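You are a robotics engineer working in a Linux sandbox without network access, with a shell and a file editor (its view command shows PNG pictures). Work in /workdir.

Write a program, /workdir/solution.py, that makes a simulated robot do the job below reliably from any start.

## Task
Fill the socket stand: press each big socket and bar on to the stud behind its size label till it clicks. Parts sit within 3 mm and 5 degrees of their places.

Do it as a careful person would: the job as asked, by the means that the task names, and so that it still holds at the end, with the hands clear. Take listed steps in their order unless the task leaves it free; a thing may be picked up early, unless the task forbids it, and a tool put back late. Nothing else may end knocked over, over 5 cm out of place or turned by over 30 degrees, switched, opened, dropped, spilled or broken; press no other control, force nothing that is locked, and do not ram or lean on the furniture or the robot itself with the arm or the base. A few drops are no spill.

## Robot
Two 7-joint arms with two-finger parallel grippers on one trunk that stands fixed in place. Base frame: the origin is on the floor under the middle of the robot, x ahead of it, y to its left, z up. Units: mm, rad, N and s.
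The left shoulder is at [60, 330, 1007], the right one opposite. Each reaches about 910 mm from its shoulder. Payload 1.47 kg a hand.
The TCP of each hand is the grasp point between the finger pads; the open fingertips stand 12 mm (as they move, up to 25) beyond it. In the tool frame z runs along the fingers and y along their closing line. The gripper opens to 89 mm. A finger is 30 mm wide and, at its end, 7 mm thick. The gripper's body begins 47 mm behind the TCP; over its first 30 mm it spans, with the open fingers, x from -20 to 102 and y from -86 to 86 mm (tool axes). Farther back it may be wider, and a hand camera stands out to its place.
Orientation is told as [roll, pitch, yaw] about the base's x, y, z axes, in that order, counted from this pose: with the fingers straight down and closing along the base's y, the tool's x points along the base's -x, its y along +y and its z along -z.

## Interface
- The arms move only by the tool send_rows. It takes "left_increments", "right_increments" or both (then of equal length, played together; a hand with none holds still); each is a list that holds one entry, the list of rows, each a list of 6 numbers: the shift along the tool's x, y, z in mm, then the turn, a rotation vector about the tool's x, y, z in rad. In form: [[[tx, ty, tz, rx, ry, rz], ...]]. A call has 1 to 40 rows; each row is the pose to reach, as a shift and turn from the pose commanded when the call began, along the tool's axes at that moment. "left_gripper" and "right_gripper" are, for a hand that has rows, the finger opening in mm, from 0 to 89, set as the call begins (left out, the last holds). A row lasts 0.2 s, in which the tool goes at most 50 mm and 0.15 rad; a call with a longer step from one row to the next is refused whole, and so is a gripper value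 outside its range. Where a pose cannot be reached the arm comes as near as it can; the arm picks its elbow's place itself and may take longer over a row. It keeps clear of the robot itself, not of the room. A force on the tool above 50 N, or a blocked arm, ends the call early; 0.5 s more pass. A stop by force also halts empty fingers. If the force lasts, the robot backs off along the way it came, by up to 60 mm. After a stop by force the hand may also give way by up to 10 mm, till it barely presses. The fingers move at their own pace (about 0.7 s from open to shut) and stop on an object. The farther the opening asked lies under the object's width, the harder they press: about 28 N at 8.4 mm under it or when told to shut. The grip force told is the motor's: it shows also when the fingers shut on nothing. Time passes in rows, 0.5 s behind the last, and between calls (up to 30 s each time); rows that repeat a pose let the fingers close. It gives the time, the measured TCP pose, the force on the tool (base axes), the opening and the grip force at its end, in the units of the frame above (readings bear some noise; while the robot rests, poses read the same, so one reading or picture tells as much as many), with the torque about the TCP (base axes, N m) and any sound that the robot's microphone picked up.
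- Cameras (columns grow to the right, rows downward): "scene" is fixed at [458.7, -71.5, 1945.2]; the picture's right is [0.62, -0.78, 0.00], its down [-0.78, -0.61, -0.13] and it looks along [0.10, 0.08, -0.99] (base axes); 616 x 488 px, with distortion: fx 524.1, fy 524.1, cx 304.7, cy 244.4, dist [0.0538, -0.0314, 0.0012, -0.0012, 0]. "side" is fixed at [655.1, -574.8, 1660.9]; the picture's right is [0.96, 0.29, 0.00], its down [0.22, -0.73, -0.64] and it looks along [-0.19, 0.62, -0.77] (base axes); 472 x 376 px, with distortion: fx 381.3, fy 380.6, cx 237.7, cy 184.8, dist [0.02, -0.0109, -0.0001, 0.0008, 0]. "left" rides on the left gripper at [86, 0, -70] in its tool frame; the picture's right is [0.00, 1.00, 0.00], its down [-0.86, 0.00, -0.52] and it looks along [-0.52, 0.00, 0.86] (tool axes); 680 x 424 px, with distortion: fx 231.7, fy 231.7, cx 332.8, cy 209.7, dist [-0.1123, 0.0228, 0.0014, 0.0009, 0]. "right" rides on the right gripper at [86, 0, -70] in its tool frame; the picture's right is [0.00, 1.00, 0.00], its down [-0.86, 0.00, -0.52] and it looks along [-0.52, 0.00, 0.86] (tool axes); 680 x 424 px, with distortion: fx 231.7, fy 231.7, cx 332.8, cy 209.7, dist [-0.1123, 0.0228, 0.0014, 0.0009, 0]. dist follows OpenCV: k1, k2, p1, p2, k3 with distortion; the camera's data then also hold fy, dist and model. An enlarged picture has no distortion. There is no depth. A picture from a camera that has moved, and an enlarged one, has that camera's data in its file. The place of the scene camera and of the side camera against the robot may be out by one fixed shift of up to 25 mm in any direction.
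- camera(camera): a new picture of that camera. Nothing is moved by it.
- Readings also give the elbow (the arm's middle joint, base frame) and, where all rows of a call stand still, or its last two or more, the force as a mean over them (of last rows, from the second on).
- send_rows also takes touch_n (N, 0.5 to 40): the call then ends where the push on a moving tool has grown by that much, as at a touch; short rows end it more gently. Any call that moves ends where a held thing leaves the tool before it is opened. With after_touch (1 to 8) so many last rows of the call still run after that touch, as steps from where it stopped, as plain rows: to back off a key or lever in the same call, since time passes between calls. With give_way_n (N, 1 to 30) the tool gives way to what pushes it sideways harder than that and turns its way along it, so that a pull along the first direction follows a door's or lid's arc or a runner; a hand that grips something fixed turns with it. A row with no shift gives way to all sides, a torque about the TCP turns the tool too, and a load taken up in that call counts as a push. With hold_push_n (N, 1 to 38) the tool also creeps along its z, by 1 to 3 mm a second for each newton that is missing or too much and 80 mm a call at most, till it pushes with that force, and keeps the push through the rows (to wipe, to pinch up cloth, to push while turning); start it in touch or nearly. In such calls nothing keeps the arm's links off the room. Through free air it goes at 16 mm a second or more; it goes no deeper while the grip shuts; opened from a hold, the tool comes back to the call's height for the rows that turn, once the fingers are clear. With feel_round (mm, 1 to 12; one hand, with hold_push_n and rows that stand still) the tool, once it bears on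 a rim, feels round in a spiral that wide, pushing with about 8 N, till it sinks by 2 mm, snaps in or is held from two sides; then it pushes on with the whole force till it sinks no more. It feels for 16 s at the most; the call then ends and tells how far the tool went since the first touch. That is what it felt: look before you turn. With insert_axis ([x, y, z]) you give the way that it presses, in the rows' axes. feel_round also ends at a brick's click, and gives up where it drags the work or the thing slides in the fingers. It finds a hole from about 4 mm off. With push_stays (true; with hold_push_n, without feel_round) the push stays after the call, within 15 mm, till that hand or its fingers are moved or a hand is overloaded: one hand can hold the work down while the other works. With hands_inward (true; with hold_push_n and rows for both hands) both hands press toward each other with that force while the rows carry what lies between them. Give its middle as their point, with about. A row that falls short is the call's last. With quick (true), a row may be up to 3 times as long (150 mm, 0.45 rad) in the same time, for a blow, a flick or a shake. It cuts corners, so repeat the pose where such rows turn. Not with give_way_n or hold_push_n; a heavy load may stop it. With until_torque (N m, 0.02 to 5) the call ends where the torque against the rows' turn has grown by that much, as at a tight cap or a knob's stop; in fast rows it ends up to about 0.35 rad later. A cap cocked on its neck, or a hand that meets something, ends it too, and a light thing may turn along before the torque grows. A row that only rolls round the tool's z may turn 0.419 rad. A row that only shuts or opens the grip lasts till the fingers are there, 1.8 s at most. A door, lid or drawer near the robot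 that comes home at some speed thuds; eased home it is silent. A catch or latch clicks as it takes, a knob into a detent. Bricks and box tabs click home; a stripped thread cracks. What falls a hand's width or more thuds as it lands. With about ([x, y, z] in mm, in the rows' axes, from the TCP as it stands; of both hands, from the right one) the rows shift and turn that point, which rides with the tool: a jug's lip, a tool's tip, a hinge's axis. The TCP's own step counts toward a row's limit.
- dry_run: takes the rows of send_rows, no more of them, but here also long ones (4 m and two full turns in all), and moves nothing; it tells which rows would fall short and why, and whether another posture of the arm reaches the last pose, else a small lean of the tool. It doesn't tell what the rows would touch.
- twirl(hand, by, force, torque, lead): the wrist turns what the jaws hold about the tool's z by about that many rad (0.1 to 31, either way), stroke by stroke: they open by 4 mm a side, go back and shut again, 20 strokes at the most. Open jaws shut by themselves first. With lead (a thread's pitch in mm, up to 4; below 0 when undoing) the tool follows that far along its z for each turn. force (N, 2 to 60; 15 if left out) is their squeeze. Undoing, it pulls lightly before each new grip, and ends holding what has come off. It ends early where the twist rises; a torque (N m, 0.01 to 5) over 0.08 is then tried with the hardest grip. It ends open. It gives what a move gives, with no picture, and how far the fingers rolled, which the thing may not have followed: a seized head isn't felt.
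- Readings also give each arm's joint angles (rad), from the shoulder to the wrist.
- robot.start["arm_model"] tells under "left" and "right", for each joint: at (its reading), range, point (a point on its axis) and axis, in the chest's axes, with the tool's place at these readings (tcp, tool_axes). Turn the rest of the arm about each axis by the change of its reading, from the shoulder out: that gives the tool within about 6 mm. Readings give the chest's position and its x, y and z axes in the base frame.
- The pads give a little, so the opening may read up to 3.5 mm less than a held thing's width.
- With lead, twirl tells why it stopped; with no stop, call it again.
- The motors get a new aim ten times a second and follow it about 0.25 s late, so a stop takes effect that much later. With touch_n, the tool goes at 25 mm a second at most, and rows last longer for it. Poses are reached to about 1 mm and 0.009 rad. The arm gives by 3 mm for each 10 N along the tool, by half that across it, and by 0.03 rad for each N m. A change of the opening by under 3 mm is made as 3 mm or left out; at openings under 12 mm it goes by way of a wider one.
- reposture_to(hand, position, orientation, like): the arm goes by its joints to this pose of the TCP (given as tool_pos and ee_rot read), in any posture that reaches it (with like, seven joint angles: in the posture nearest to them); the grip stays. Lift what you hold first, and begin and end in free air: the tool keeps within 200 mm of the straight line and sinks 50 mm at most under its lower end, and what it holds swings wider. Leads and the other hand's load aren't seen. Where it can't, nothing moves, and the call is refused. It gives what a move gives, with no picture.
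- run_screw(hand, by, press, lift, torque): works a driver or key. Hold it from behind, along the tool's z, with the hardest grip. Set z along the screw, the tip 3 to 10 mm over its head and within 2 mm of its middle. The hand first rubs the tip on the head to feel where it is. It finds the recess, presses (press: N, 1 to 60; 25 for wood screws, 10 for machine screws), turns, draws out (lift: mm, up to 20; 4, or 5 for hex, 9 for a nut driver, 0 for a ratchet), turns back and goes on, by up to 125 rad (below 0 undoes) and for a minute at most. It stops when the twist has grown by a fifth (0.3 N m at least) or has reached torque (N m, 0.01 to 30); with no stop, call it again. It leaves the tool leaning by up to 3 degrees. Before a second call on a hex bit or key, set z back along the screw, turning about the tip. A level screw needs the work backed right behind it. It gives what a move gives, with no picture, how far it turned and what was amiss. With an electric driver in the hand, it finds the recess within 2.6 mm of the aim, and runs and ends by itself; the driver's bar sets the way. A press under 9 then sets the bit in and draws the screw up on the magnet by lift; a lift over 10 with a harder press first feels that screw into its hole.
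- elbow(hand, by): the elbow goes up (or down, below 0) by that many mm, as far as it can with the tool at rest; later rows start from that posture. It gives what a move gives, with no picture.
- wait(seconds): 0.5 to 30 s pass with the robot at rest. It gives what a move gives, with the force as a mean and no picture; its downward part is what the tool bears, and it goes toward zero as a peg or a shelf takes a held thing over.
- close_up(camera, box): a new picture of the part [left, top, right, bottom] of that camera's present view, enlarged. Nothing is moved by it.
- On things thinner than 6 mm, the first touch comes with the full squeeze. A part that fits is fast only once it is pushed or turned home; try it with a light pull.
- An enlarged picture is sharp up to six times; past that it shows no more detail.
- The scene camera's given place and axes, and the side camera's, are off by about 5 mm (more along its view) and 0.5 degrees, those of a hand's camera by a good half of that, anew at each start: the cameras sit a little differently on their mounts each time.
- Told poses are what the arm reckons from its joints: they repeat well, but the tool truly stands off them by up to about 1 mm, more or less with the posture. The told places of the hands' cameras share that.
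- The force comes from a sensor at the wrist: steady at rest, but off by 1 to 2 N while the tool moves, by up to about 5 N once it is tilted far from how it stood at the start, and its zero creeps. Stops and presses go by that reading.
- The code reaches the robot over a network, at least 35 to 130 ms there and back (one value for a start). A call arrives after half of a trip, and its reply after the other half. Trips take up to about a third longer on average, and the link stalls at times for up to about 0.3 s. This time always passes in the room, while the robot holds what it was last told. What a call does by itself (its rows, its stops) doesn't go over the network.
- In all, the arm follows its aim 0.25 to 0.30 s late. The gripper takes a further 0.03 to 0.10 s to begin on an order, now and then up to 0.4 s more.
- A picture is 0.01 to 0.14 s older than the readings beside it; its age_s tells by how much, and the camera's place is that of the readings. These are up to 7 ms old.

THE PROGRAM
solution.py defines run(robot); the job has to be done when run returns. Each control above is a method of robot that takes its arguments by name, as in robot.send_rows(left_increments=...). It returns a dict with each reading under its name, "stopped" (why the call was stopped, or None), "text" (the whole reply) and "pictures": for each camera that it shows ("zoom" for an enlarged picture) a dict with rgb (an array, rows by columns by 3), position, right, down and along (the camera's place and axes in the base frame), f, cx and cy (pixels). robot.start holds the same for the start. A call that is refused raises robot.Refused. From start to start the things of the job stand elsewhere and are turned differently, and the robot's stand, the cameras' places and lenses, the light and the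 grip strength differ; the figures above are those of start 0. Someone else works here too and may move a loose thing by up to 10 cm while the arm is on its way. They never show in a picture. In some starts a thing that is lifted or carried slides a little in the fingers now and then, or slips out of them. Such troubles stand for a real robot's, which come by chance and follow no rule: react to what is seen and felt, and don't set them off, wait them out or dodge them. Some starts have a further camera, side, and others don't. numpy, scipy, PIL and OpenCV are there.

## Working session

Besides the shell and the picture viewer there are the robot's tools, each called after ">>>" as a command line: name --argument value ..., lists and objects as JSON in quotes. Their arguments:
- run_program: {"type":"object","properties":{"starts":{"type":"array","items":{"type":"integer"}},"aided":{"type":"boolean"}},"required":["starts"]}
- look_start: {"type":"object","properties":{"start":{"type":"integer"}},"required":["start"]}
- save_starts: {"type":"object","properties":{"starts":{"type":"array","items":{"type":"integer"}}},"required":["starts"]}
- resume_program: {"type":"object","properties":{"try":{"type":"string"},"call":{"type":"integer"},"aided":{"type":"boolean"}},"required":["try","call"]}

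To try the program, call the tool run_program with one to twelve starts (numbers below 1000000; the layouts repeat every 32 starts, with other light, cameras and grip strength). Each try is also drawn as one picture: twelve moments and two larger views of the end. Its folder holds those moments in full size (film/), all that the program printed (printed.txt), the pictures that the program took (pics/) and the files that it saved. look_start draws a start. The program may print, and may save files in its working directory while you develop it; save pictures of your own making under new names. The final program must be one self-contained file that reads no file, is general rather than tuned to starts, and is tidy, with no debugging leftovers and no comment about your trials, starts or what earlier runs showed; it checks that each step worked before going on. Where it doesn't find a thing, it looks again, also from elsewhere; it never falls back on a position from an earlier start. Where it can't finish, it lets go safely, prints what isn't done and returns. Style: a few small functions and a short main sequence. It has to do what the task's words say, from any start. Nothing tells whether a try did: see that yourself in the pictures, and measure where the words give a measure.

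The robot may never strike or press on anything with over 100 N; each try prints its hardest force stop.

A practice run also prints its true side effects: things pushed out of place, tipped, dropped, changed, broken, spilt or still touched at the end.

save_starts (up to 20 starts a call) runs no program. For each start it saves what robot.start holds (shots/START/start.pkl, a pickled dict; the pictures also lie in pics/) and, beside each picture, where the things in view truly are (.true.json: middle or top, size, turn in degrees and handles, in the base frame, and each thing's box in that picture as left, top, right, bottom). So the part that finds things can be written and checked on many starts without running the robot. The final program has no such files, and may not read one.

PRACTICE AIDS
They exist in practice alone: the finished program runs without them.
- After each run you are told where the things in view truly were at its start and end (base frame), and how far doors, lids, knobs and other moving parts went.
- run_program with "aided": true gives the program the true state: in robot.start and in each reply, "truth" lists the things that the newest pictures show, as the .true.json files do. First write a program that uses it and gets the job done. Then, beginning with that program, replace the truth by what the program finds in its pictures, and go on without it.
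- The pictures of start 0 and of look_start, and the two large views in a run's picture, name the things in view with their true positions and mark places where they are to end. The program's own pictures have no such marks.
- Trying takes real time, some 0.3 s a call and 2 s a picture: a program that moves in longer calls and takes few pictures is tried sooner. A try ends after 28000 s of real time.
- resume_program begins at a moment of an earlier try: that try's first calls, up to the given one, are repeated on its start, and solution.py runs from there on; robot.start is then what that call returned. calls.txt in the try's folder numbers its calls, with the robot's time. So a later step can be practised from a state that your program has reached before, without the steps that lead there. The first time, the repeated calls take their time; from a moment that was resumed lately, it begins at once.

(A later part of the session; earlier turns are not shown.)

```bash
cd /workdir; cat src/b_see.py
```

```text
# ---------------------------------------------------------------- seeing

def likeness(relative, kind, f):
    """Maps of how much each pixel looks like bench, metal or a band's colour, from 0 to 1."""
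    light = relative.mean(2)
    shares = relative / (3 * light[..., None])
    if kind == 'bench':
        return {kind: np.minimum(2 - np.linalg.norm(shares - 1 / 3, axis=2) / .025, 5 * light - 2)}
    if kind == 'metal':
        return {kind: (shares[..., 2] - shares[..., 0]) / .16}
    if kind == 'black':
        return {kind: (.65 - light) / .35}
    if kind == 'white':     # told by its black digits
        size = round(f / 75) | 1
        paper = cv2.morphologyEx(light, cv2.MORPH_CLOSE, np.ones((size, size)))
        plain = (paper > .5) & (np.abs(shares[..., 1] - .325) < .04) & (shares[..., 2] > .28)
        return {kind: 3 * cv2.GaussianBlur(np.maximum(.9 - light / paper, 0) * plain, None, size / 3.5)}
    greys = np.linspace((.333, .333, .333), (.257, .313, .43), 5)
    near = {name: 1 - np.linalg.norm(shares - np.float32(colour), axis=2) / float(np.linalg.norm(greys - colour, axis=1).min())
            for name, colour in COLOURS.items()}
    nearest = np.max(list(near.values()), 0)
    return {name: np.minimum(1.15 * like, 1) * np.where(like < nearest, .3, 1) for name, like in near.items()}


class View:
    """An undistorted picture, with its camera's place corrected by the mount (shift, rotation vector)."""

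    def __init__(self, picture, mount=np.zeros(6), wood=WOOD):
        self.picture, self.rgb, self.maps = picture, picture['rgb'], {}
        pixels = np.float32(self.rgb[::4, ::4]).reshape(-1, 3) + 1
        bare = np.ptp(np.log(pixels / wood), axis=1) < .13
        self.wood = np.median(pixels[bare], 0) if bare.mean() > .03 else wood
        self.remount(mount)

    def remount(self, mount):
        axes = np.array([self.picture[name] for name in ('right', 'down', 'along')])
        self.eye = self.picture['position'] + mount[:3] @ axes
        self.axes = Rotation.from_rotvec(mount[3:], degrees=True).as_matrix() @ axes
        return self

    def project(self, points):
        seen = (points - self.eye) @ self.axes.T
        return seen[..., :2] / np.maximum(seen[..., 2:], 1) * self.picture['f'] + (self.picture['cx'], self.picture['cy'])

    def frames(self, pixels, margin=0):
        (height, width), x, y = self.rgb.shape[:2], pixels[..., 0], pixels[..., 1]
        return (x > margin) & (y > margin) & (x < width - 1 - margin) & (y < height - 1 - margin)

    def shows(self, points):
        return self.frames(self.project(points), 5)

    def sample(self, image, points):
        """The image's values at a two-dimensional array of points; NaN outside the picture."""
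        pixels = np.float32(self.project(points))
        values = np.float32(cv2.remap(image, pixels, None, cv2.INTER_LINEAR))
        values[~self.frames(pixels)] = np.nan
        return values

    def like(self, kind, points, blur=0):
        """How much the points look like that kind of thing."""
        if kind not in self.maps:
            for name, like in likeness((np.float32(self.rgb) + 1) / self.wood, kind, self.picture['f']).items():
                self.maps[name] = np.uint8(255 * np.clip(like, 0, 1))
        return self.sample(cv2.GaussianBlur(self.maps[kind], None, blur) if blur else self.maps[kind], points) / 255


def edges(part, upright, width, count):
    """A part's visible edges as (likeness, points just inside, points just outside).

    Their x points towards the camera and their z along the part.
    """
    def arc(radius, s, half):
        return heading(np.linspace(-half, half, count)) * radius + s * UP

    def flanks(start, end, grow):
        s = np.repeat(np.linspace(start, end, count // 2), 2)
        return np.c_[0 * s, (part.radius_at(s) + grow) * np.resize([1, -1], len(s)), s]

    def band(grow):
        along = grow * (1.5 if upright else 1)
        return np.vstack([arc(part.radius, 6 - along, 55), arc(part.radius, 20 + along, 55), flanks(9, 17, grow)])

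    def ends(grow):
        return np.vstack([arc(part.radius, -grow, 40), arc(part.rim, part.length + grow, 40)])

    found = [(part.colour, band(-width), band(width))]
    if part.colour == 'white':
        found = [('white', arc(part.radius, 13, 45), arc(part.radius, 2, 45))]
    if upright:
        return found + [('metal', *(arc(part.rim + grow, part.length, 180 - 180 / count) for grow in (-width, width)))]
    return found + [('metal', *(flanks(23, part.length - (15 if part.is_bar else 3), grow - .7) for grow in (-width, width))),
                    ('metal', ends(-1.3 * width), ends(1.3 * width))]


def match(views, part, feet, axes, width, count=8):
    """How well the views show the part at each of the poses: the geometric mean of its edges' contrasts."""
    model = edges(part, axes[0, 2] > .7, width, count)
    total, weight = np.full((len(model), len(feet)), .02), np.full((len(model), len(feet)), .1)
    for view in views:
        seen = np.flatnonzero(view.shows(feet + 13 * axes))
        if not len(seen):
            continue
        foot, axis = feet[seen], axes[seen]
        side = np.cross(axis, unit(view.eye - foot))
        slant = np.clip(np.linalg.norm(side, axis=1) / .3 - .7, 0, 1)
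        frames = np.stack([np.cross(unit(side), axis), unit(side), axis], 1)
        for k, (kind, inner, outer) in enumerate(model):
            inside, outside = (view.like(kind, foot[:, None] + points @ frames) for points in (inner, outer))
            contrast = inside - outside
            trust = np.isfinite(contrast).mean(1) * (1 if kind == 'metal' else slant ** 2)
            total[k, seen] += trust * np.nan_to_num(contrast).mean(1)
            weight[k, seen] += trust
    return np.maximum(total / weight, .01).prod(0) ** (1 / len(model))


def climb(score, start, spread, widths):
    """Maximises score(candidates, width) by random search in a shrinking range; gives (value, best)."""
    random, best = np.random.default_rng(0), start
    for step, width in enumerate(widths):
        tries = best + random.normal(size=(40 * np.count_nonzero(spread), len(best))) * spread * .65 ** step
        tries[0] = best
        best = tries[np.argsort(-score(tries, width))[:3]].mean(0)
    return score(best[None], widths[-1])[0], best


def combine(places, *ranges):
    """Each of the places with each combination of the further values."""
    rest = lattice(*ranges).reshape(-1, len(ranges))
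    return np.c_[np.repeat(places, len(rest), 0), np.tile(rest, (len(places), 1))]


def standing(places, bench):
    """Spots of a part that stands at the places. A spot is the middle of its band, and its axis' heading and slope."""
    return combine(places, [bench + 13], [0], [90])


def lying(part, places, bench, headings=np.arange(0, 360, 15)):
    return combine(places, [bench + part.radius + (part.shoulder - 13) * part.droop], headings, [-np.degrees(part.droop)])


def sightings(views, part, spots, widths, most):
    """The best few separate poses of a part near the spots, as (score, part, foot, axis)."""
    def poses(tries):
        slopes = np.radians(tries[:, 4:])
        axes = heading(tries[:, 3]) * np.cos(slopes) + UP * np.sin(slopes)
        return tries[:, :3] - 13 * axes, axes

    def score(tries, width):
        return match(views, part, *poses(tries), width, 8 if len(tries) > 200 else 16)

    found = []
    values = np.array([value for first in range(0, len(spots), 9000) for value in score(spots[first:first + 9000], 2.5)])
    while len(found) < most and values.max(initial=0) > .1:
        start = spots[values.argmax()]
        values[np.linalg.norm(spots[:, :2] - start[:2], axis=1) < 15] = 0
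        value, best = climb(score, start, (np.ptp(spots, axis=0) > 0) * (2, 2, 2, 6, 6), widths)
        (foot,), (axis,) = poses(best[None])
        found.append((value * (1 if axis[2] > .7 else .75), part, foot, axis))
    return found


def overhead(views, kind, points, blur=0):
    """A map of a likeness at the points, averaged over the views that show them."""
    layers = np.array([view.like(kind, points, blur) for view in views])
    return np.nansum(layers, 0) / np.maximum(np.isfinite(layers).sum(0), 1)


def core(part, foot, axis):
    return foot + np.linspace(6, part.length - 6, 12)[:, None] * axis


def overlap(a, b):
    """Whether two (part, foot, axis) would fill the same space."""
    return np.linalg.norm(core(*a)[:, None] - core(*b), axis=2).min() < 16


def read_digits(view, part, foot, axis):
    """The direction of a flat of an upright part's square, from the digits printed over each, and how sure it is."""
    angles = azimuth(view.eye - foot) + np.arange(-60, 61)
    tilt = Rotation.from_rotvec(np.cross(UP, axis))
    points = foot + tilt.apply(heading(angles)) * part.radius + np.linspace(7, 19, 25)[:, None, None] * axis
    band = np.nan_to_num(np.log(view.sample(view.rgb, points).mean(2) + 1))
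    ink = np.abs(band - cv2.blur((band[:1] + band[-1:]) / 2, (21, 1))).max(0)
    ink = np.minimum(ink, np.percentile(ink, 75))
    tries = lattice(np.arange(0, 90, .5), np.arange(16, 36, 2)).reshape(-1, 2)
    blocks = np.clip((tries[:, 1:] - np.abs(wrap(angles - tries[:, :1], 90))) / 3 + .5, 0, 1)
    fit = unit(blocks - blocks.mean(1, keepdims=True)) @ unit(ink - ink.mean())
    return tries[fit.argmax(), 0] + .5, fit.max()


def slide(before, after, part):
    """How far an upright part, seen first where it was taken, has sunk in the fingers, and how sure that is."""
    def pattern(view, points):
        image = cv2.GaussianBlur(np.log(np.nan_to_num(view.sample(view.rgb, points)) + 30), None, 1)
        strength = np.hypot(*np.gradient(image, axis=(0, 1))).max(2).ravel() ** .5
        return unit(strength - strength.mean())

    patch = lattice(np.arange(-part.rim - 1, part.rim + 12, .4), np.arange(-.7 * part.rim, .7 * part.rim, .4), [part.length])
    patch = placed([*part.foot, azimuth(before.eye - part.foot)], patch[:, :, 0])
    carried = (patch - before.eye) @ before.axes.T @ after.axes + after.eye
    depths = np.arange(-8, 25, .5)
    fit = np.array([pattern(after, carried - depth * UP) for depth in depths]) @ pattern(before, patch)
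    return depths[fit.argmax()], fit.max()


def bench_colour(views, stand):
    """The bench's colour in these views, taken from round the stand."""
    patch = lattice(np.arange(-260, 261, 8), np.arange(-80, 111, 8), [0])[:, :, 0]
    outside = (np.abs(patch[..., :2]) > np.array(STAND_HALF) + 12).any(-1)
    return np.nanmedian(np.vstack([view.sample(view.rgb, placed(stand, patch))[outside] for view in views]), 0)


def rough_stand(view, parts, near, reach, yaws):
    """The stand's frame to a few mm, by matching a drawing of it within reach of a point."""
    drawing = np.full((124, 44, 3), (1.3, 1.5, 1.8), np.float32)
    x, y = np.moveaxis(lattice(np.arange(-184.5, 186, 3), np.arange(-64.5, 66, 3)), 2, 0)
    for part in parts:
        paint = {'black': .7, 'white': 1.5}.get(part.colour) or 3.3 * np.array(COLOURS[part.colour])
        drawing[(abs(x - part.label[0]) < part.label_half) & (abs(y - part.label[1]) < 9)] = paint
        drawing[(abs(x - part.stud[0]) < 12) & (abs(y - part.stud[1]) < 12)] = .35
    drawing[(abs(x) > 183) | (abs(y) > 63)] = (.7, .35, .7)
    area = lattice(*(np.arange(1.5 - half - reach, half + reach, 3) for half in STAND_HALF), [LABEL_Z])[:, :, 0]
    found = []
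    for yaw in yaws:
        seen = np.nan_to_num(view.sample(view.rgb, placed([*near[:3], yaw], area)) / view.wood, nan=1)
        fit = cv2.matchTemplate(seen, drawing, cv2.TM_CCOEFF_NORMED)
        shift = 3 * np.array(np.unravel_index(fit.argmax(), fit.shape)) - reach
        found.append((fit.max(), np.r_[placed([*near[:3], yaw], [*shift, 0]), yaw]))
    return max(found, key=lambda f: f[0])


def find_labels(view, parts, stand, reach=6):
    """Pairs of a label's middle in the stand's frame and the pixel where the view shows it, found by its edges."""
    ink, pairs = np.float32(view.rgb.min(2)), []
    shifts = lattice(*[np.arange(-reach, reach + .1, .25)] * 2, [0]).reshape(-1, 1, 3)
    for part in parts:
        half = part.label_half
        sides = np.array([[(x, y, 0) for y in np.linspace(-6, 4, 8)] for x in (-half, half)]
                         + [[(x, -9, 0) for x in np.linspace(3 - half, half - 3, 8)]]) + part.label
        outward = np.array([[(-.7, 0, 0)], [(.7, 0, 0)], [(0, -.7, 0)]])
        if part.colour in ('white', 'pink') or not view.shows(placed(stand, sides)).all():
            continue
        paper, paint = (view.sample(ink, placed(stand, shifts + (sides + way * outward).reshape(-1, 3))) for way in (1, -1))
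        steps = np.nan_to_num((paper - paint) / (paper + paint + 22)).clip(1e-3).reshape(-1, 3, 8)
        fit = np.exp(np.log(steps).mean((1, 2)))
        best = shifts[fit.argmax(), 0]
        peak = (fit > .85 * fit.max()) & (np.abs(shifts[:, 0] - best).max(1) < 1)
        inside = placed(stand, sides - 1.6 * outward + best)
        colours = {name: np.nan_to_num(view.like(name, inside)).mean() for name in [*COLOURS, 'black']}
        if fit.max() > .07 and np.abs(best).max() < reach and max(colours, key=colours.get) == part.colour:
            pairs.append((part.label, view.project(placed(stand, part.label + shifts[peak, 0].mean(0)))))
    return pairs


def label_errors(view, pairs, stand):
    """By how many mm each label is seen off the place that this frame of the stand gives it."""
    points = placed(stand, [label for label, _ in pairs])
    scale = np.linalg.norm(points - view.eye, axis=1, keepdims=True) / view.picture['f']
    return ((view.project(points) - [pixel for _, pixel in pairs]) * scale).ravel()
```

```bash
cd /workdir; cat src/c_arm.py
```

```text
# ---------------------------------------------------------------- the arm

REACH = 643         # from the shoulder to the wrist
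NATURAL = [0, 0, 0, 1.6, 0, 1.6, 0]
CAMERA_AT = np.array([86., 0., -70.])
CAMERA_AXES = np.array([[0, 1, 0], [-.8554, 0, -.518], [-.518, 0, .8554]])


def tool_axes(poses):
    """The tool's x, y and z as the columns of a matrix, for each pose."""
    poses = np.asarray(poses, float)
    angles = np.stack([-poses[..., 4], poses[..., 3]], -1)
    return Rotation.from_euler('yz', angles, degrees=True).as_matrix() * (1, -1, -1)


def raised(poses, by):
    return poses + np.array([0, 0, by, 0, 0])


def steps(corners, stride, turn):
    """Poses from corner to corner, at most that far apart."""
    poses = [corners[0]]
    for goal in corners[1:]:
        way = goal - poses[-1]
        count = int(max(np.linalg.norm(way[:3]) / stride, np.hypot(*way[3:]) / turn)) + 1
        poses.extend(np.linspace(poses[-1], goal, count + 1)[1:])
    return np.array(poses)


def eye_poses(eyes, yaws, pitch):
    """The hand's poses that put its camera at the given places."""
    poses = np.c_[eyes, yaws, np.full(len(eyes), pitch, float)]
    poses[:, :3] -= tool_axes(poses) @ CAMERA_AT
    return poses


class Arm:
    def __init__(self, robot, side):
        self.robot, self.side, self.reading = robot, side, robot.start
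        sign = 1 if side == 'left' else -1
        self.shoulder = np.array([60., 330 * sign, 1007])
        self.rest = np.array([360., 480 * sign, 1180, 0, 0])
        self.lens = robot.start['pictures'][side]
        self.mount = np.zeros(6)    # the camera's error, found by calibration
        self.wood = WOOD
        self.stand = None           # the stand's frame as this arm sees it
        self.gap, self.clicked = 89, False
        tcp = np.array(self.reading[side + '_tool_pos'])
        self.pose = np.r_[tcp, self.bearing(tcp) + sign * np.degrees(self.joints()[6]), 0]
        self.settle()

    def bearing(self, points):
        return azimuth(points[..., :2] - self.shoulder[:2])

    def unwound(self, poses):
        """The same poses, each with the yaw that lies within the wrist's range."""
        poses = np.array(poses, float)
        bearing = self.bearing(poses)
        poses[..., 3] = bearing + wrap(poses[..., 3] - bearing)
        return poses

    def wrist(self, poses):
        """Where the forearm ends: 247 mm behind the TCP and 76 mm to the shoulder's side."""
        along = tool_axes(poses)[..., 2]
        flange = poses[..., :3] - 247 * along
        back = self.shoulder - flange
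        return flange + 76 * unit(back - (back * along).sum(-1, keepdims=True) * along)

    def forearm_roll(self, poses):
        """How far the forearm must roll to point the hand, with the elbow straight up."""
        wrist = self.wrist(poses) - self.shoulder
        span, out = np.linalg.norm(wrist, axis=-1), heading(azimuth(wrist))
        slope = np.arcsin(wrist[..., 2] / span) - np.arccos(np.minimum((span ** 2 + 34700) / (702 * span), 1)) - .22
        along = tool_axes(poses)[..., 2]
        under = (along * out).sum(-1) * np.sin(slope) - along[..., 2] * np.cos(slope)
        return np.degrees(np.arctan2(np.abs(np.cross(out, along)[..., 2]), under))

    def strain(self, poses):
        """How awkward each pose is for the arm; infinite beyond its reach."""
        span = np.linalg.norm(self.wrist(poses) - self.shoulder, axis=-1)
        twist = np.abs(poses[..., 3] - self.bearing(poses))
        cost = ((twist / 110) ** 2 + (np.maximum(self.forearm_roll(poses) - 70, 0) / 25) ** 2
                + (np.maximum(span - 590, 0) / 35) ** 2 + (np.maximum(330 - span, 0) / 50) ** 2)
        return np.where((span < REACH) & (twist < 150), cost, np.inf)

    def joints(self):
        return self.reading[self.side + '_joint angles']

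    def cramped(self):
        """Whether the joints have wandered from their natural posture."""
        return abs(self.joints()[2]) > 1 or abs(self.joints()[4]) > 2 or self.joints()[5] < 0

    def lift_elbow(self):
        """Brings the elbow back up where it has swung aside."""
        for limit in (.45, .6, .75):
            if abs(self.joints()[2]) > limit:
                self.reading = self.call('elbow', hand=self.side, by=150)
                self.settle()

    def eased(self, poses):
        """The same poses, drawn towards the shoulder as far as is needed to reach them."""
        wrist = self.wrist(poses) - self.shoulder
        excess = np.hypot(wrist[:, 0], wrist[:, 1]) - np.sqrt(np.maximum(REACH ** 2 - wrist[:, 2] ** 2, 0))
        return poses - np.c_[np.maximum(excess, 0)[:, None] * unit(wrist[:, :2]), np.zeros((len(poses), 3))]

    def measured_axes(self):
        return Rotation.from_euler('xyz', self.reading[self.side + '_ee_rot']).as_matrix() * (-1, 1, -1)

    def measured(self):
        axes = self.measured_axes()
        yaw = self.pose[3] + wrap(azimuth(axes[:, 1]) + 90 - self.pose[3])
        return np.r_[self.reading[self.side + '_tool_pos'], yaw, np.degrees(np.arctan2(axes[2, 0], -axes[2, 2]))]

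    def settle(self):
        """Counts the next rows from where the hand is, as the robot does after a stop."""
        self.pose, self.axes = self.measured(), self.measured_axes()

    def force(self):
        return np.array(self.reading[self.side + '_contact_force'])

    def opening(self):
        return self.reading[self.side + '_finger_gap']

    def call(self, name, **arguments):
        reply = getattr(self.robot, name)(**arguments)
        self.clicked |= bool(re.search('snap|click', str(reply.get('heard'))))
        return reply

    def rows(self, poses):
        turns = Rotation.from_matrix(self.axes.T @ tool_axes(poses)).as_rotvec()
        return {self.side + '_increments': [np.c_[(poses[:, :3] - self.pose[:3]) @ self.axes, turns].tolist()]}

    def reaches(self, goals):
        poses = steps(np.vstack([self.pose, goals]), 400, 80)[1:]
        return 'every row is in reach' in self.call('dry_run', **self.rows(poses))['text']

    def move(self, goals, stride=38, gap=None, **options):
        """Goes straight through the poses, stride mm a row; gives the reason if it was stopped on the way."""
        if gap is not None:
            self.gap = options[self.side + '_gripper'] = float(np.clip(gap, 0, 89))
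        poses = self.eased(steps(np.vstack([self.pose, goals]), stride, 7.5)[1:])
        for first in range(0, len(poses), 20):
            rows = np.pad(poses[first:first + 20], ((0, 2), (0, 0)), 'edge')
            self.reading = self.call('send_rows', **self.rows(rows), **options)
            self.pose, self.axes = rows[-1], tool_axes(rows[-1])
            short = np.linalg.norm(self.measured()[:3] - self.pose[:3]) > 5 + np.linalg.norm(self.force())
            stopped = self.reading['stopped'] or ('out of reach' if short else None)
            if stopped:
                self.settle()
                return stopped
            if stride > 10 and len(poses) > 3:
                self.lift_elbow()
        return None

    def go(self, goals, **options):
        stopped = self.move(goals, **options)
        if stopped:
            raise Setback(f'the {self.side} arm was stopped: {stopped}')

    def rise(self, height):
        if self.pose[2] < height:
            self.go(raised(self.pose, height - self.pose[2]))

    def park(self, height):
        self.move(raised(self.pose, max(height - self.pose[2], 0)))
        if self.move(self.rest) or self.cramped():
            self.reading = self.call('reposture_to', hand=self.side, position=self.rest[:3].tolist(),
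                                     orientation=[0, 0, np.pi], like=NATURAL)
            self.pose = self.rest
            self.settle()

    def holding(self):
        return self.gap == 0 and self.opening() > 6

    def set_gap(self, gap):
        return self.move(self.pose, gap=gap)

    def look(self, point, zoom):
        """An enlarged picture round a point."""
        pose, lens = self.measured(), self.lens
        ray = CAMERA_AXES @ ((point - pose[:3]) @ tool_axes(pose) - CAMERA_AT)
        matrix = np.array([[lens['f'], 0, lens['cx']], [0, lens['f'], lens['cy']], [0, 0, 1]])
        pixel = cv2.projectPoints(ray[None], np.zeros(3), np.zeros(3), matrix, np.array(lens['dist'], float))[0].ravel()
        size = np.array(lens['rgb'].shape[1::-1])
        half = size / 2 / zoom
        pixel = np.clip(pixel, half, size - half)
        box = np.r_[pixel - half, pixel + half].round().astype(int).tolist()
        return View(self.call('close_up', camera=self.side, box=box)['pictures']['zoom'], self.mount, self.wood)


@dataclass
class Grip:
    """How a part sits in a hand that is at yaw 0 and at this pitch."""
    foot: np.ndarray    # from the TCP
    axis: np.ndarray
    turn: float         # the part's yaw less the hand's
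    pitch: float

    @classmethod
    def of(cls, part, pose):
        back = Rotation.from_euler('z', -pose[3], degrees=True)
        return cls(back.apply(part.foot - pose[:3]), back.apply(part.axis), part.yaw - pose[3], pose[4])

    def levelled(self, upright):
        """The same grip, told at the pitch that makes the part stand upright or lie flat."""
        lean = np.degrees(np.arctan2(self.axis[0], self.axis[2]))
        by = lean if upright else lean - 90 * np.sign(lean) if abs(self.axis[1]) < .7 else 0
        turn = Rotation.from_euler('y', -by, degrees=True)
        return Grip(turn.apply(self.foot), turn.apply(self.axis), self.turn, self.pitch + by)

    def width(self, part):
        return part.length if abs(self.axis[1]) > .7 else 2 * part.radius

    def poses(self, feet, yaws):
        """The hand's poses that bring the part's foot to the given places."""
        yaws = np.asarray(yaws, float)
        offsets = self.foot[0] * heading(yaws) + self.foot[1] * heading(yaws + 90) + self.foot[2] * UP
        return np.c_[feet - offsets, yaws, np.full(len(yaws), self.pitch)]

    def points(self, part):
        """Points on the hand and the part, in the tool's axes."""
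        ring = np.array([[0, 0, 0], [1, 0, 0], [-1, 0, 0], [0, 1, 0], [0, -1, 0], [0, 0, -1]]) * part.radius
        line = self.foot + np.linspace(0, part.length, 6)[:, None] * self.axis
        points = (line[:, None] + ring[:5 if self.axis[2] > .7 else 6]).reshape(-1, 3)
        return np.vstack([hand_points(self.width(part)), points @ tool_axes([0, 0, 0, 0, self.pitch])])


# ---------------------------------------------------------------- keeping clear

def fingertip(gap):
    """How far the fingers reach beyond the TCP."""
    return 25 - ((gap - 16) / 20) ** 2


def hand_points(gap):
    """Points on the fingers, their links, the gripper's body and the camera, in the tool's axes."""
    inner = gap / 2
    tip = fingertip(gap - 12)
    link = np.linspace((inner + 15, tip - 47), (59 + gap / 3, -48), 5)
    finger = np.vstack([lattice([-15, -7, 0, 7, 15], [inner, inner + 7], tip - np.array([0, 15, 30, 42])).reshape(-1, 3),
                        lattice([-9, 0, 9], [inner + 15], [tip - 11, tip - 29]).reshape(-1, 3),
                        *(np.c_[np.full(5, x), link] for x in (-8, 8))])
    body = [lattice([-20, 0, 20], np.linspace(-55, 55, 8), [-47]), lattice([-30, 30], np.linspace(-55, 55, 8), [-80, -115]),
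            lattice(np.linspace(40, 102, 5), [-16, 0, 16], [-66]), lattice([118], [-16, 0, 16], [-88])]
    return np.vstack([finger, finger * (1, -1, 1), *(points.reshape(-1, 3) for points in body)])


CORNER = np.array([200, -800])      # of all maps of the bench, which have 1 mm a cell
MAP_SIZE = (800, 1600)


def look_up(chart, points):
    cells = np.clip((points[..., :2] - CORNER).round().astype(int), 0, np.array(MAP_SIZE) - 1)
    return chart[cells[..., 0], cells[..., 1]]


def disc(radius):
    return cv2.getStructuringElement(cv2.MORPH_ELLIPSE, (2 * radius + 1,) * 2)


def distances(mask):
    """How far each cell of a map is from the nearest one outside the mask."""
    return cv2.distanceTransform(np.uint8(mask), cv2.DIST_L2, 3)


class Terrain:
    """Heights of all that is on the bench, grown by several margins."""
    MARGINS = (1, 3, 5, 8, 12)
    COSTS = np.array([np.inf, 12, 4, 1.5, .5, 0])

    def __init__(self, heights, room, bench):
        self.heights, self.room, self.bench = heights, room, bench
        self.layers = [np.where(layer > 0, layer + margin, 0) for margin in self.MARGINS
                       for layer in [cv2.dilate(heights, disc(margin))]]
        self.wide = cv2.dilate(heights, np.ones((101, 101)))

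    def overlaps(self, arm, poses, points, layer):
        """By how much the hand or the wrist would have to rise at each pose to clear a layer."""
        axes = tool_axes(poses)
        hand = poses[:, None, :3] + points @ axes.transpose(0, 2, 1)
        wrist = arm.wrist(poses)
        links = np.stack([poses[:, :3] - 150 * axes[..., 2], poses[:, :3] - 220 * axes[..., 2], wrist,
                          *(wrist + out * unit(arm.shoulder + 200 * UP - wrist) for out in (80, 160))], 1)
        return [self.bench + np.maximum((look_up(chart, hand) - hand[..., 2]).max(1),
                                        (look_up(self.wide, links) + 55 - links[..., 2]).max(1)) for chart in layer]

    def crowding(self, arm, poses, points):
        """How close things are to the hand at each pose, as a cost; infinite where it would touch."""
        return self.COSTS[(np.array(self.overlaps(arm, poses, points, self.layers)) < -.5).sum(0)]

    def levels(self, arm, poses, points):
        """How high the TCP has to be at each pose to pass well over what is below."""
        layer = np.maximum(self.layers[-1], np.where(self.room < 20, 25, 13))
        return poses[:, 2] + self.overlaps(arm, poses, points, [layer])[0] + 15

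    def low_route(self, arm, start, goal, points):
        """Poses that carry a part low over open bench, where a fall would do little harm, and rise where they must."""
        def corners(vias):
            ways = np.tile([start, (start + goal) / 2, goal, goal], (len(vias), 1, 1))
            ways[:, 1:3, :2] = vias.reshape(-1, 2, 2)
            return ways

        def score(vias, _):
            ways = corners(vias)
            poses = np.linspace(ways[:, :-1], ways[:, 1:], 16)
            harm = (1 + look_up(self.layers[-1], poses) / 3 + look_up(self.wide, poses) / 20
                    + (np.maximum(80 - look_up(self.room, poses), 0) / 22) ** 2)
            strain = np.minimum(arm.strain(raised(poses[::5], 40).reshape(-1, 5)), 100).reshape(4, -1, 3).max((0, 2))
            return -(harm.mean(0) * np.linalg.norm(np.diff(ways[..., :2], axis=1), axis=2)).sum(1) - 30 * strain

        _, vias = climb(score, np.linspace(start[:2], goal[:2], 4)[1:3].ravel(), np.full(4, 120), range(8))
        way = steps(corners(vias[None])[0], 19, 7)
        way[:, 2] = maximum_filter1d(self.levels(arm, way, points), 5)
        return np.vstack([way, goal])

    def hides(self, eyes, point):
        """Whether something stands between the point and each of the eyes."""
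        rays = point + np.linspace(0, 1, 100)[:, None, None] * (eyes - point)
        return (look_up(self.layers[1], rays) + self.bench > rays[..., 2]).any(0)
```

```bash
cd /workdir; sed -n 1,330p src/d_job.py
```

```text
# ---------------------------------------------------------------- knowing where things are

CLEAR = 190         # this far over the bench, an empty hand passes over everything


class Cell:
    """The two arms and what is known of the bench, the stand and the parts."""

    def __init__(self, robot):
        self.robot, self.parts = robot, socket_set()
        self.arms = [Arm(robot, 'left'), Arm(robot, 'right')]
        self.bench = 900.       # a first guess; measured at the stand
        self.clutter = self.room = None     # maps of other things' heights, and of the flat room round each place
        self.first_views = None
        self.random = np.random.default_rng(0)

    def waiting(self):
        return [part for part in self.parts if not part.seated]

    def missing(self):
        return [part for part in self.waiting() if part.foot is None]

    def stud(self, arm, part):
        return placed(arm.stand, [*part.stud, SEAT_Z])

    def terrain(self, arm, without=None):
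        """All that stands in the way, but for one part. The longer that has waited, the less margin other things get."""
        heights = cv2.erode(self.clutter, disc(4 * without.waited if without else 0))
        for height, corners in [(LABEL_Z, outline(arm.stand, STAND_HALF)),
                                *((SEAT_Z, outline(arm.stand, (175, 13), (0, row))) for row in ROWS)]:
            cv2.fillConvexPoly(heights, np.int32(corners[:, :2] - CORNER)[:, ::-1].copy(), height)
        columns = [(self.stud(arm, part), 8, STUD_Z) for part in self.parts if part is not without or part.astray]
        columns += [(self.stud(arm, part), part.radius, SEAT_Z + part.length) for part in self.parts if part.seated]
        for part in self.waiting():
            if part.foot is not None and part is not without:
                columns += [(point, part.radius, point[2] - self.bench + (6 if part.upright else part.radius))
                            for point in core(part, part.foot, part.axis)]
        for point, radius, height in sorted(columns, key=lambda column: column[2]):
            cv2.circle(heights, np.int32((point[:2] - CORNER).round())[::-1].tolist(), round(radius), round(height), -1)
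        return Terrain(heights, self.room, self.bench)

    def travel(self, arm, goal, gap):
        """Takes an empty hand to a pose, over all that stands in the way."""
        points = np.vstack([hand_points(gap), hand_points(arm.opening())])
        level = self.terrain(arm).levels(arm, np.linspace(arm.pose, goal, 80), points).max()
        arm.rise(level)
        arm.go([raised(goal, max(level - goal[2], 0)), goal], gap=gap)

    def make_room(self, arm=None):
        """Parks every other arm, and this one too if it is cramped."""
        for other in self.arms:
            if other.cramped() or other is not arm and np.abs(other.pose - other.rest).max() > 5:
                other.park(self.bench + CLEAR)


def calibrate(cell, arm, near):
    """Finds the stand and the error of the hand's camera together, from the labels seen from four sides."""
    cell.make_room(arm)
    bearing, views, frames = arm.bearing(near) + cell.random.uniform(-6, 6), [], []
    for turn, pitch, back in ((-90, 0, 170), (0, 25, 40), (0, 45, 170), (90, 0, 170)):
        arm.go(np.r_[near[:3] - back * heading(bearing) + 175 * UP, bearing + turn, pitch], gap=89)
        views.append(arm.look(near[:3] - 30 * heading(bearing), 1.6))
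        _, near = rough_stand(views[-1], cell.parts, near, 45, near[3] + np.arange(-6, 7))
        frames.append(near)
    arm.wood = bench_colour(views, near)
    views = [View(view.picture, arm.mount, arm.wood) for view in views]
    pairs = [find_labels(view, cell.parts, frame) for view, frame in zip(views, frames)]
    if min(map(len, pairs)) < 3:
        raise Setback("the stand's labels are not seen")

    def errors(x):
        return np.concatenate([x[:3] / 10, x[3:6]] + [label_errors(view.remount(x[:6]), found, x[6:])
                                                     for view, found in zip(views, pairs)])

    fit = least_squares(errors, np.r_[arm.mount, near], loss='soft_l1', f_scale=.3)
    if np.percentile(np.abs(fit.fun), 85) > 1:
        raise Setback('the views of the stand do not agree')
    arm.mount, arm.stand = fit.x[:6], fit.x[6:]


def find_stand(cell):
    """Finds the stand from above, or failing that with a hand's camera, and then exactly with each hand."""
    cell.make_room()
    middle = np.array([580, 0, cell.bench])
    for arm in [None, *cell.arms]:
        if arm is None:
            view = View(cell.robot.camera(camera='scene')['pictures']['scene'])
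        else:
            cell.make_room(arm)
            arm.go(eye_poses([middle + (-60, arm.shoulder[1] / 3, 420)], [0], 35), gap=89)
            view = arm.look(middle, 1)
        fit, near = rough_stand(view, cell.parts, middle, 300, range(0, 360, 4))
        if fit > .4:
            break
    else:
        raise Setback('the stand is not seen')
    for arm in cell.arms:
        calibrate(cell, arm, near)
    cell.bench = np.mean([arm.stand[2] for arm in cell.arms])


def sight_stand(cell, arm, views, reach):
    """The stand's frame as these views put it, within reach of where it was."""
    _, near = max((rough_stand(view, cell.parts, arm.stand, reach, arm.stand[3] + np.arange(-reach, reach + 1, 9) / 3)
                   for view in views), key=lambda found: found[0])
    if np.linalg.norm(outline(near, STAND_HALF) - outline(arm.stand, STAND_HALF), axis=1).min() < 5:
        near = arm.stand
    seen = [(view, pairs) for view in views for pairs in [find_labels(view, cell.parts, near, 5)] if pairs]

    def errors(x):
        return np.concatenate([(x - near) * (.1, .1, 9, 1), *(label_errors(view, pairs, x) for view, pairs in seen)])

    return least_squares(errors, near, loss='soft_l1', f_scale=.3).x


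def sweep(cell, arm, shift):
    """Pictures of an arm's half of the bench, each place from several sides."""
    cell.make_room(arm)
    arm.rise(cell.bench + CLEAR)
    views = []
    for x, pitch, across in ((450, 16, (1, 3, 5)), (700, 28, (5, 3, 1)), (580, 20, (1, 3, 5))):
        for y in across:
            pose = eye_poses([(x + shift[0], y * 90 * np.sign(arm.shoulder[1]) + shift[1], cell.bench + 340)], [0], pitch)[0]
            arm.go(pose, gap=89)
            views.append(arm.look(pose[:3] + tool_axes(pose) @ (38, 0, 227), 1.7))
    return views


def bench_grid(cell):
    return lattice(*(corner + np.arange(1.5, size, 4) for corner, size in zip(CORNER, MAP_SIZE)), [cell.bench])[:, :, 0]


def on_stand(cell, points):
    stand = cell.arms[0].stand
    return (np.abs((points - stand[:3]) @ heading(stand[3] + np.array([0, 90])).T) < np.array(STAND_HALF) + 6).all(-1)


def likely_places(views, kind, grid, allowed, most):
    """Where, on a level grid, the views agree on a small patch of that kind."""
    like = cv2.blur(overhead(views, kind, grid, 1.5), (3, 3))
    like = cv2.morphologyEx(like, cv2.MORPH_TOPHAT, np.ones((11, 11))) * allowed
    return grid[like > max(.06, np.sort(like, None)[-most])]


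def assign(cell, found, astray):
    """Gives each missing part the best of its sightings that does not run into another part."""
    for score, part, foot, axis in sorted(found, key=lambda f: -f[0] * (.7 if f[1].colour == 'white' else 1)):
        doubted = any(np.linalg.norm(foot - place) < 15 for place in part.doubted)
        taken = [(other, other.foot, other.axis) for other in cell.parts if other.foot is not None]
        if score > .2 and part.foot is None and not doubted and not any(overlap((part, foot, axis), other) for other in taken):
            part.foot, part.axis, part.astray = foot, axis, astray


def find_on_bench(cell, views):
    grid, found = bench_grid(cell), []
    allowed = ~on_stand(cell, grid) * (cv2.blur(overhead(views, 'bench', grid), (19, 19)) > .3)
    tops = {length: likely_places(views, 'metal', grid + length * UP, allowed, 2500)[:, :2]
            for length in {part.length for part in cell.missing()}}
    for part in cell.missing():
        bands = likely_places(views, part.colour, grid + 1.7 * part.radius * UP, allowed, 2500)[:, :2]
        for spots in (standing(tops[part.length], cell.bench), lying(part, bands, cell.bench)):
            found += sightings(views, part, spots, (2, 2, 1.5, 1.5, 1.5), 3)
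    assign(cell, found, False)


def find_astray(cell, views):
    pass


def map_bench(cell, views):
    """Maps the other things on the bench, and how much flat room there is round each place."""
    grid = bench_grid(cell)
    known = on_stand(cell, grid)
    for part in cell.parts:
        if part.foot is not None:
            known |= np.linalg.norm(grid[..., None, :2] - core(part, part.foot, part.axis)[:, :2], axis=-1).min(-1) < 30
    bare = overhead(views, 'bench', grid)
    hull = cv2.convexHull(cv2.findNonZero(cv2.erode(np.uint8(bare > .8), disc(4))))
    top = cv2.dilate(cv2.fillConvexPoly(np.zeros(bare.shape, np.uint8), hull, 1), disc(3))
    things = cv2.erode(top & ~known & (overhead(views, 'bench', grid + 15 * UP) < .3), disc(4))
    cell.clutter = 60 * cv2.dilate(things, disc(8)).repeat(4, 0).repeat(4, 1)
    cell.room = 4 * np.minimum(distances(top) - 4, distances(known | (bare > .45)) + 2).repeat(4, 0).repeat(4, 1)


def survey(cell):
    """Finds the stand anew, and every part that is not yet on its stud; looks again from elsewhere for any it misses."""
    views = []
    for arm in cell.arms[::-1]:
        views += sweep(cell, arm, (0, 0))
        if cell.first_views:
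            arm.stand = sight_stand(cell, arm, views[-9:], 108)
    cell.first_views = cell.first_views or list(views)
    for part in cell.parts:
        part.foot, part.axis = cell.stud(cell.arms[0], part) if part.seated else None, UP
    find_on_bench(cell, views)
    if cell.missing():
        find_astray(cell, views)
    if cell.missing():
        for part in cell.missing():
            part.doubted.clear()
        views += [view for arm in cell.arms for view in sweep(cell, arm, cell.random.uniform(-70, 50, 2))]
        find_on_bench(cell, views)
    map_bench(cell, views)


def around(part, like, bench, reach, step):
    """Spots of a part that rests near the place of another, and in the same way."""
    places = lattice(*[np.arange(-reach, reach + 1, step)] * 2).reshape(-1, 2) + (like.foot + 13 * like.axis)[:2]
    return standing(places, bench) if like.upright else lying(part, places, bench, azimuth(like.axis) + np.arange(-2, 3) * reach)


def inspect(cell, part):
    """Takes a close look at a part: is it there, is it that part, and how is its square turned?"""
    arm = min(cell.arms, key=lambda arm: np.linalg.norm(arm.shoulder - part.foot))
    cell.make_room(arm)
    turns = np.arange(0, 360, 20)
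    eyes = part.foot + (160 if part.upright else 60) * heading(turns) + 285 * UP
    poses = eye_poses(eyes, arm.bearing(eyes), 30 - 15 * np.cos(np.radians(turns - arm.bearing(eyes))))
    costs = arm.strain(poses) + np.linalg.norm(poses[:, :3] - arm.pose[:3], axis=1) / 300
    terrain = cell.terrain(arm, part)
    costs += sum(5 * terrain.hides(eyes, part.foot + 8 * UP + part.radius * heading(turns + side)) for side in (-50, 0, 50))
    part.doubted.append(part.foot)
    for pose in poses[np.argsort(costs)[[0, 3, 6]]]:
        cell.travel(arm, pose, 89)
        view = arm.look(part.foot + part.axis * part.length / 2, 3.2 if part.length > 100 else 4)
        found = [seen for other in cell.waiting()
                 for seen in sightings([view], other, around(other, part, cell.bench, 12, 3), (2, 1.5, 1, .8, .7, .7), 1)]
        score, other, foot, axis = max(found, key=lambda f: f[0] * (1.2 if f[1] is part else 1), default=(0,) * 4)
        if score < (.25 if part.upright else .2):
            continue
        yaw, sure = read_digits(view, other, foot, axis) if part.upright else (0, 1)
        if sure > .7:
            part.doubted.pop()
            part.foot, part.axis, part.astray = other.foot, other.axis, other.astray
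            other.foot, other.axis, other.astray, other.yaw = foot, axis, False, yaw
            return other
    raise Setback(f'{part.name} is not where it was')


# ---------------------------------------------------------------- planning

LET_GO_BY = 6
HOVER = 45
HANGS = (6.5, 10.5)     # this far above home, a part has found its stud but is turned against it
# Where a part is tried on its stud: shifted along and across the pads, and turned.
PROBES = [(0, 0, 0), (2.5, 0, 0), (-2.5, 0, 0), (0, 2.5, 0), (0, -2.5, 0), (0, 0, 6), (0, 0, -6), (5, 0, 0), (-5, 0, 0)]


def spare(part):
    """How much wider than a part the fingers stand on their way down to it; less once it has proved hard to take."""
    return max(12 - 2 * max(part.setbacks - 1, 0), 7)


def upright_grasps(part):
    """Grasps of an upright part, with its rim level with the TCP."""
    place = part.foot + (part.length + 1 - 12 * part.is_bar) * part.axis
    return combine([place], np.arange(0, 360, 5), (0, 10, 20, 30, -10, -20))


def lying_grasp(part, bench, turn, pitch, along=None):
    """The grasp of a lying part, turned so far from its heading, with the pads as low as they can go."""
    tip, slant = fingertip(part.length if turn % 180 else 2 * part.radius), np.radians(pitch)
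    held = part.foot + (along or part.length / (2 if turn % 180 else 2.2)) * part.axis
    low = max(bench + 2.5, held[2] - (6 if part.astray else part.radius))
    height = low + tip * np.cos(slant) + 15 * abs(np.sin(slant))
    yaw = azimuth(part.axis) + turn
    back = 0 if along else (height - held[2]) * np.tan(slant)
    return np.r_[(held - back * heading(yaw))[:2], height, yaw, pitch]


def righting_grasps(part, bench):
    """The two grasps from which a quarter turn of pitch stands a lying part on its foot."""
    return np.array([lying_grasp(part, bench, turn, pitch, max(29, part.length / 2 + 7)) for turn, pitch in ((0, -30), (180, 60))])


def rate(arm, terrain, poses, points):
    """The cost of each pose for coming down on it from above."""
    costs = np.maximum(arm.strain(poses), arm.strain(raised(poses, HOVER)))
    fine = np.isfinite(costs)
    if fine.any():
        costs[fine] += terrain.crowding(arm, poses[fine], points)
    return costs


def stud_poses(arm, stand, part, grip):
    """The four poses that hold the part home on its stud."""
    return arm.unwound(grip.poses(placed(stand, [*part.stud, SEAT_Z]), stand[3] - grip.turn + np.arange(0, 360, 90)))


def bench_pose(cell, arm, terrain, part, grip):
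    """The best pose for setting a held part down where its next step is easy, or None."""
    spots = lattice(np.arange(300, 800, 20), np.arange(-600, 601, 20), [cell.bench]).reshape(-1, 3)
    room = look_up(np.minimum(distances(terrain.heights == 0), cell.room), spots)
    flat = grip.axis[2] < .7

    def stretch(taker, points, easy=630):
        return np.maximum(np.linalg.norm(points - taker.shoulder, axis=-1) - easy, 0) ** 2 / 3000

    costs = stretch(arm, spots, 540) if flat else stretch(arm, spots, 670 + 2 * grip.pitch) + np.min(
        [stretch(taker, spots) + stretch(taker, cell.stud(taker, part)) for taker in cell.arms], 0)
    costs += np.maximum(70 - room, 0) / 8 + np.linalg.norm(spots - part.foot, axis=1) / 150
    costs[room < part.length / 2 * flat + 25] = np.inf
    best = np.argsort(costs)[np.r_[:80, 80:400:6]]
    yaws = np.tile(np.arange(0, 360, 20), len(best))
    spots, costs = spots[best].repeat(18, 0), costs[best].repeat(18)
    if flat:
        axes = heading(yaws + azimuth(grip.axis))
        spots = spots + part.radius * UP - part.length / 2 * axes
        after = [righting_grasps(replace(part, foot=foot, axis=axis, astray=False), cell.bench)[0] for foot, axis in zip(spots, axes)]
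        costs += np.minimum(rate(arm, terrain, arm.unwound(after), hand_points(2 * part.radius + 12)), 30)
    poses = arm.unwound(grip.poses(spots, yaws))
    costs += rate(arm, terrain, raised(poses, 5), hand_points(grip.width(part) + 12))
    return poses[costs.argmin()] if np.isfinite(costs.min()) else None


@dataclass
class Way:
    """A way to take a part one step on."""
    cost: float
    arm: Arm
    grasp: np.ndarray
    step: str           # 'seat' it, 'stand' it on the bench or 'lay' it there
    goal: np.ndarray = None


def lying_ways(cell, arm, terrain, part):
    ways = [] if part.astray else [Way(0, arm, grasp, 'stand') for grasp in righting_grasps(part, cell.bench)]
    ways += [Way(7 + abs(pitch) / 30 + 3 * part.relays + turn % 180 / 30, arm, lying_grasp(part, cell.bench, turn, pitch), 'lay')
             for turn in range(0, 360, 90 if part.length < 80 else 180) for pitch in range(-30, 61, 15)]
```

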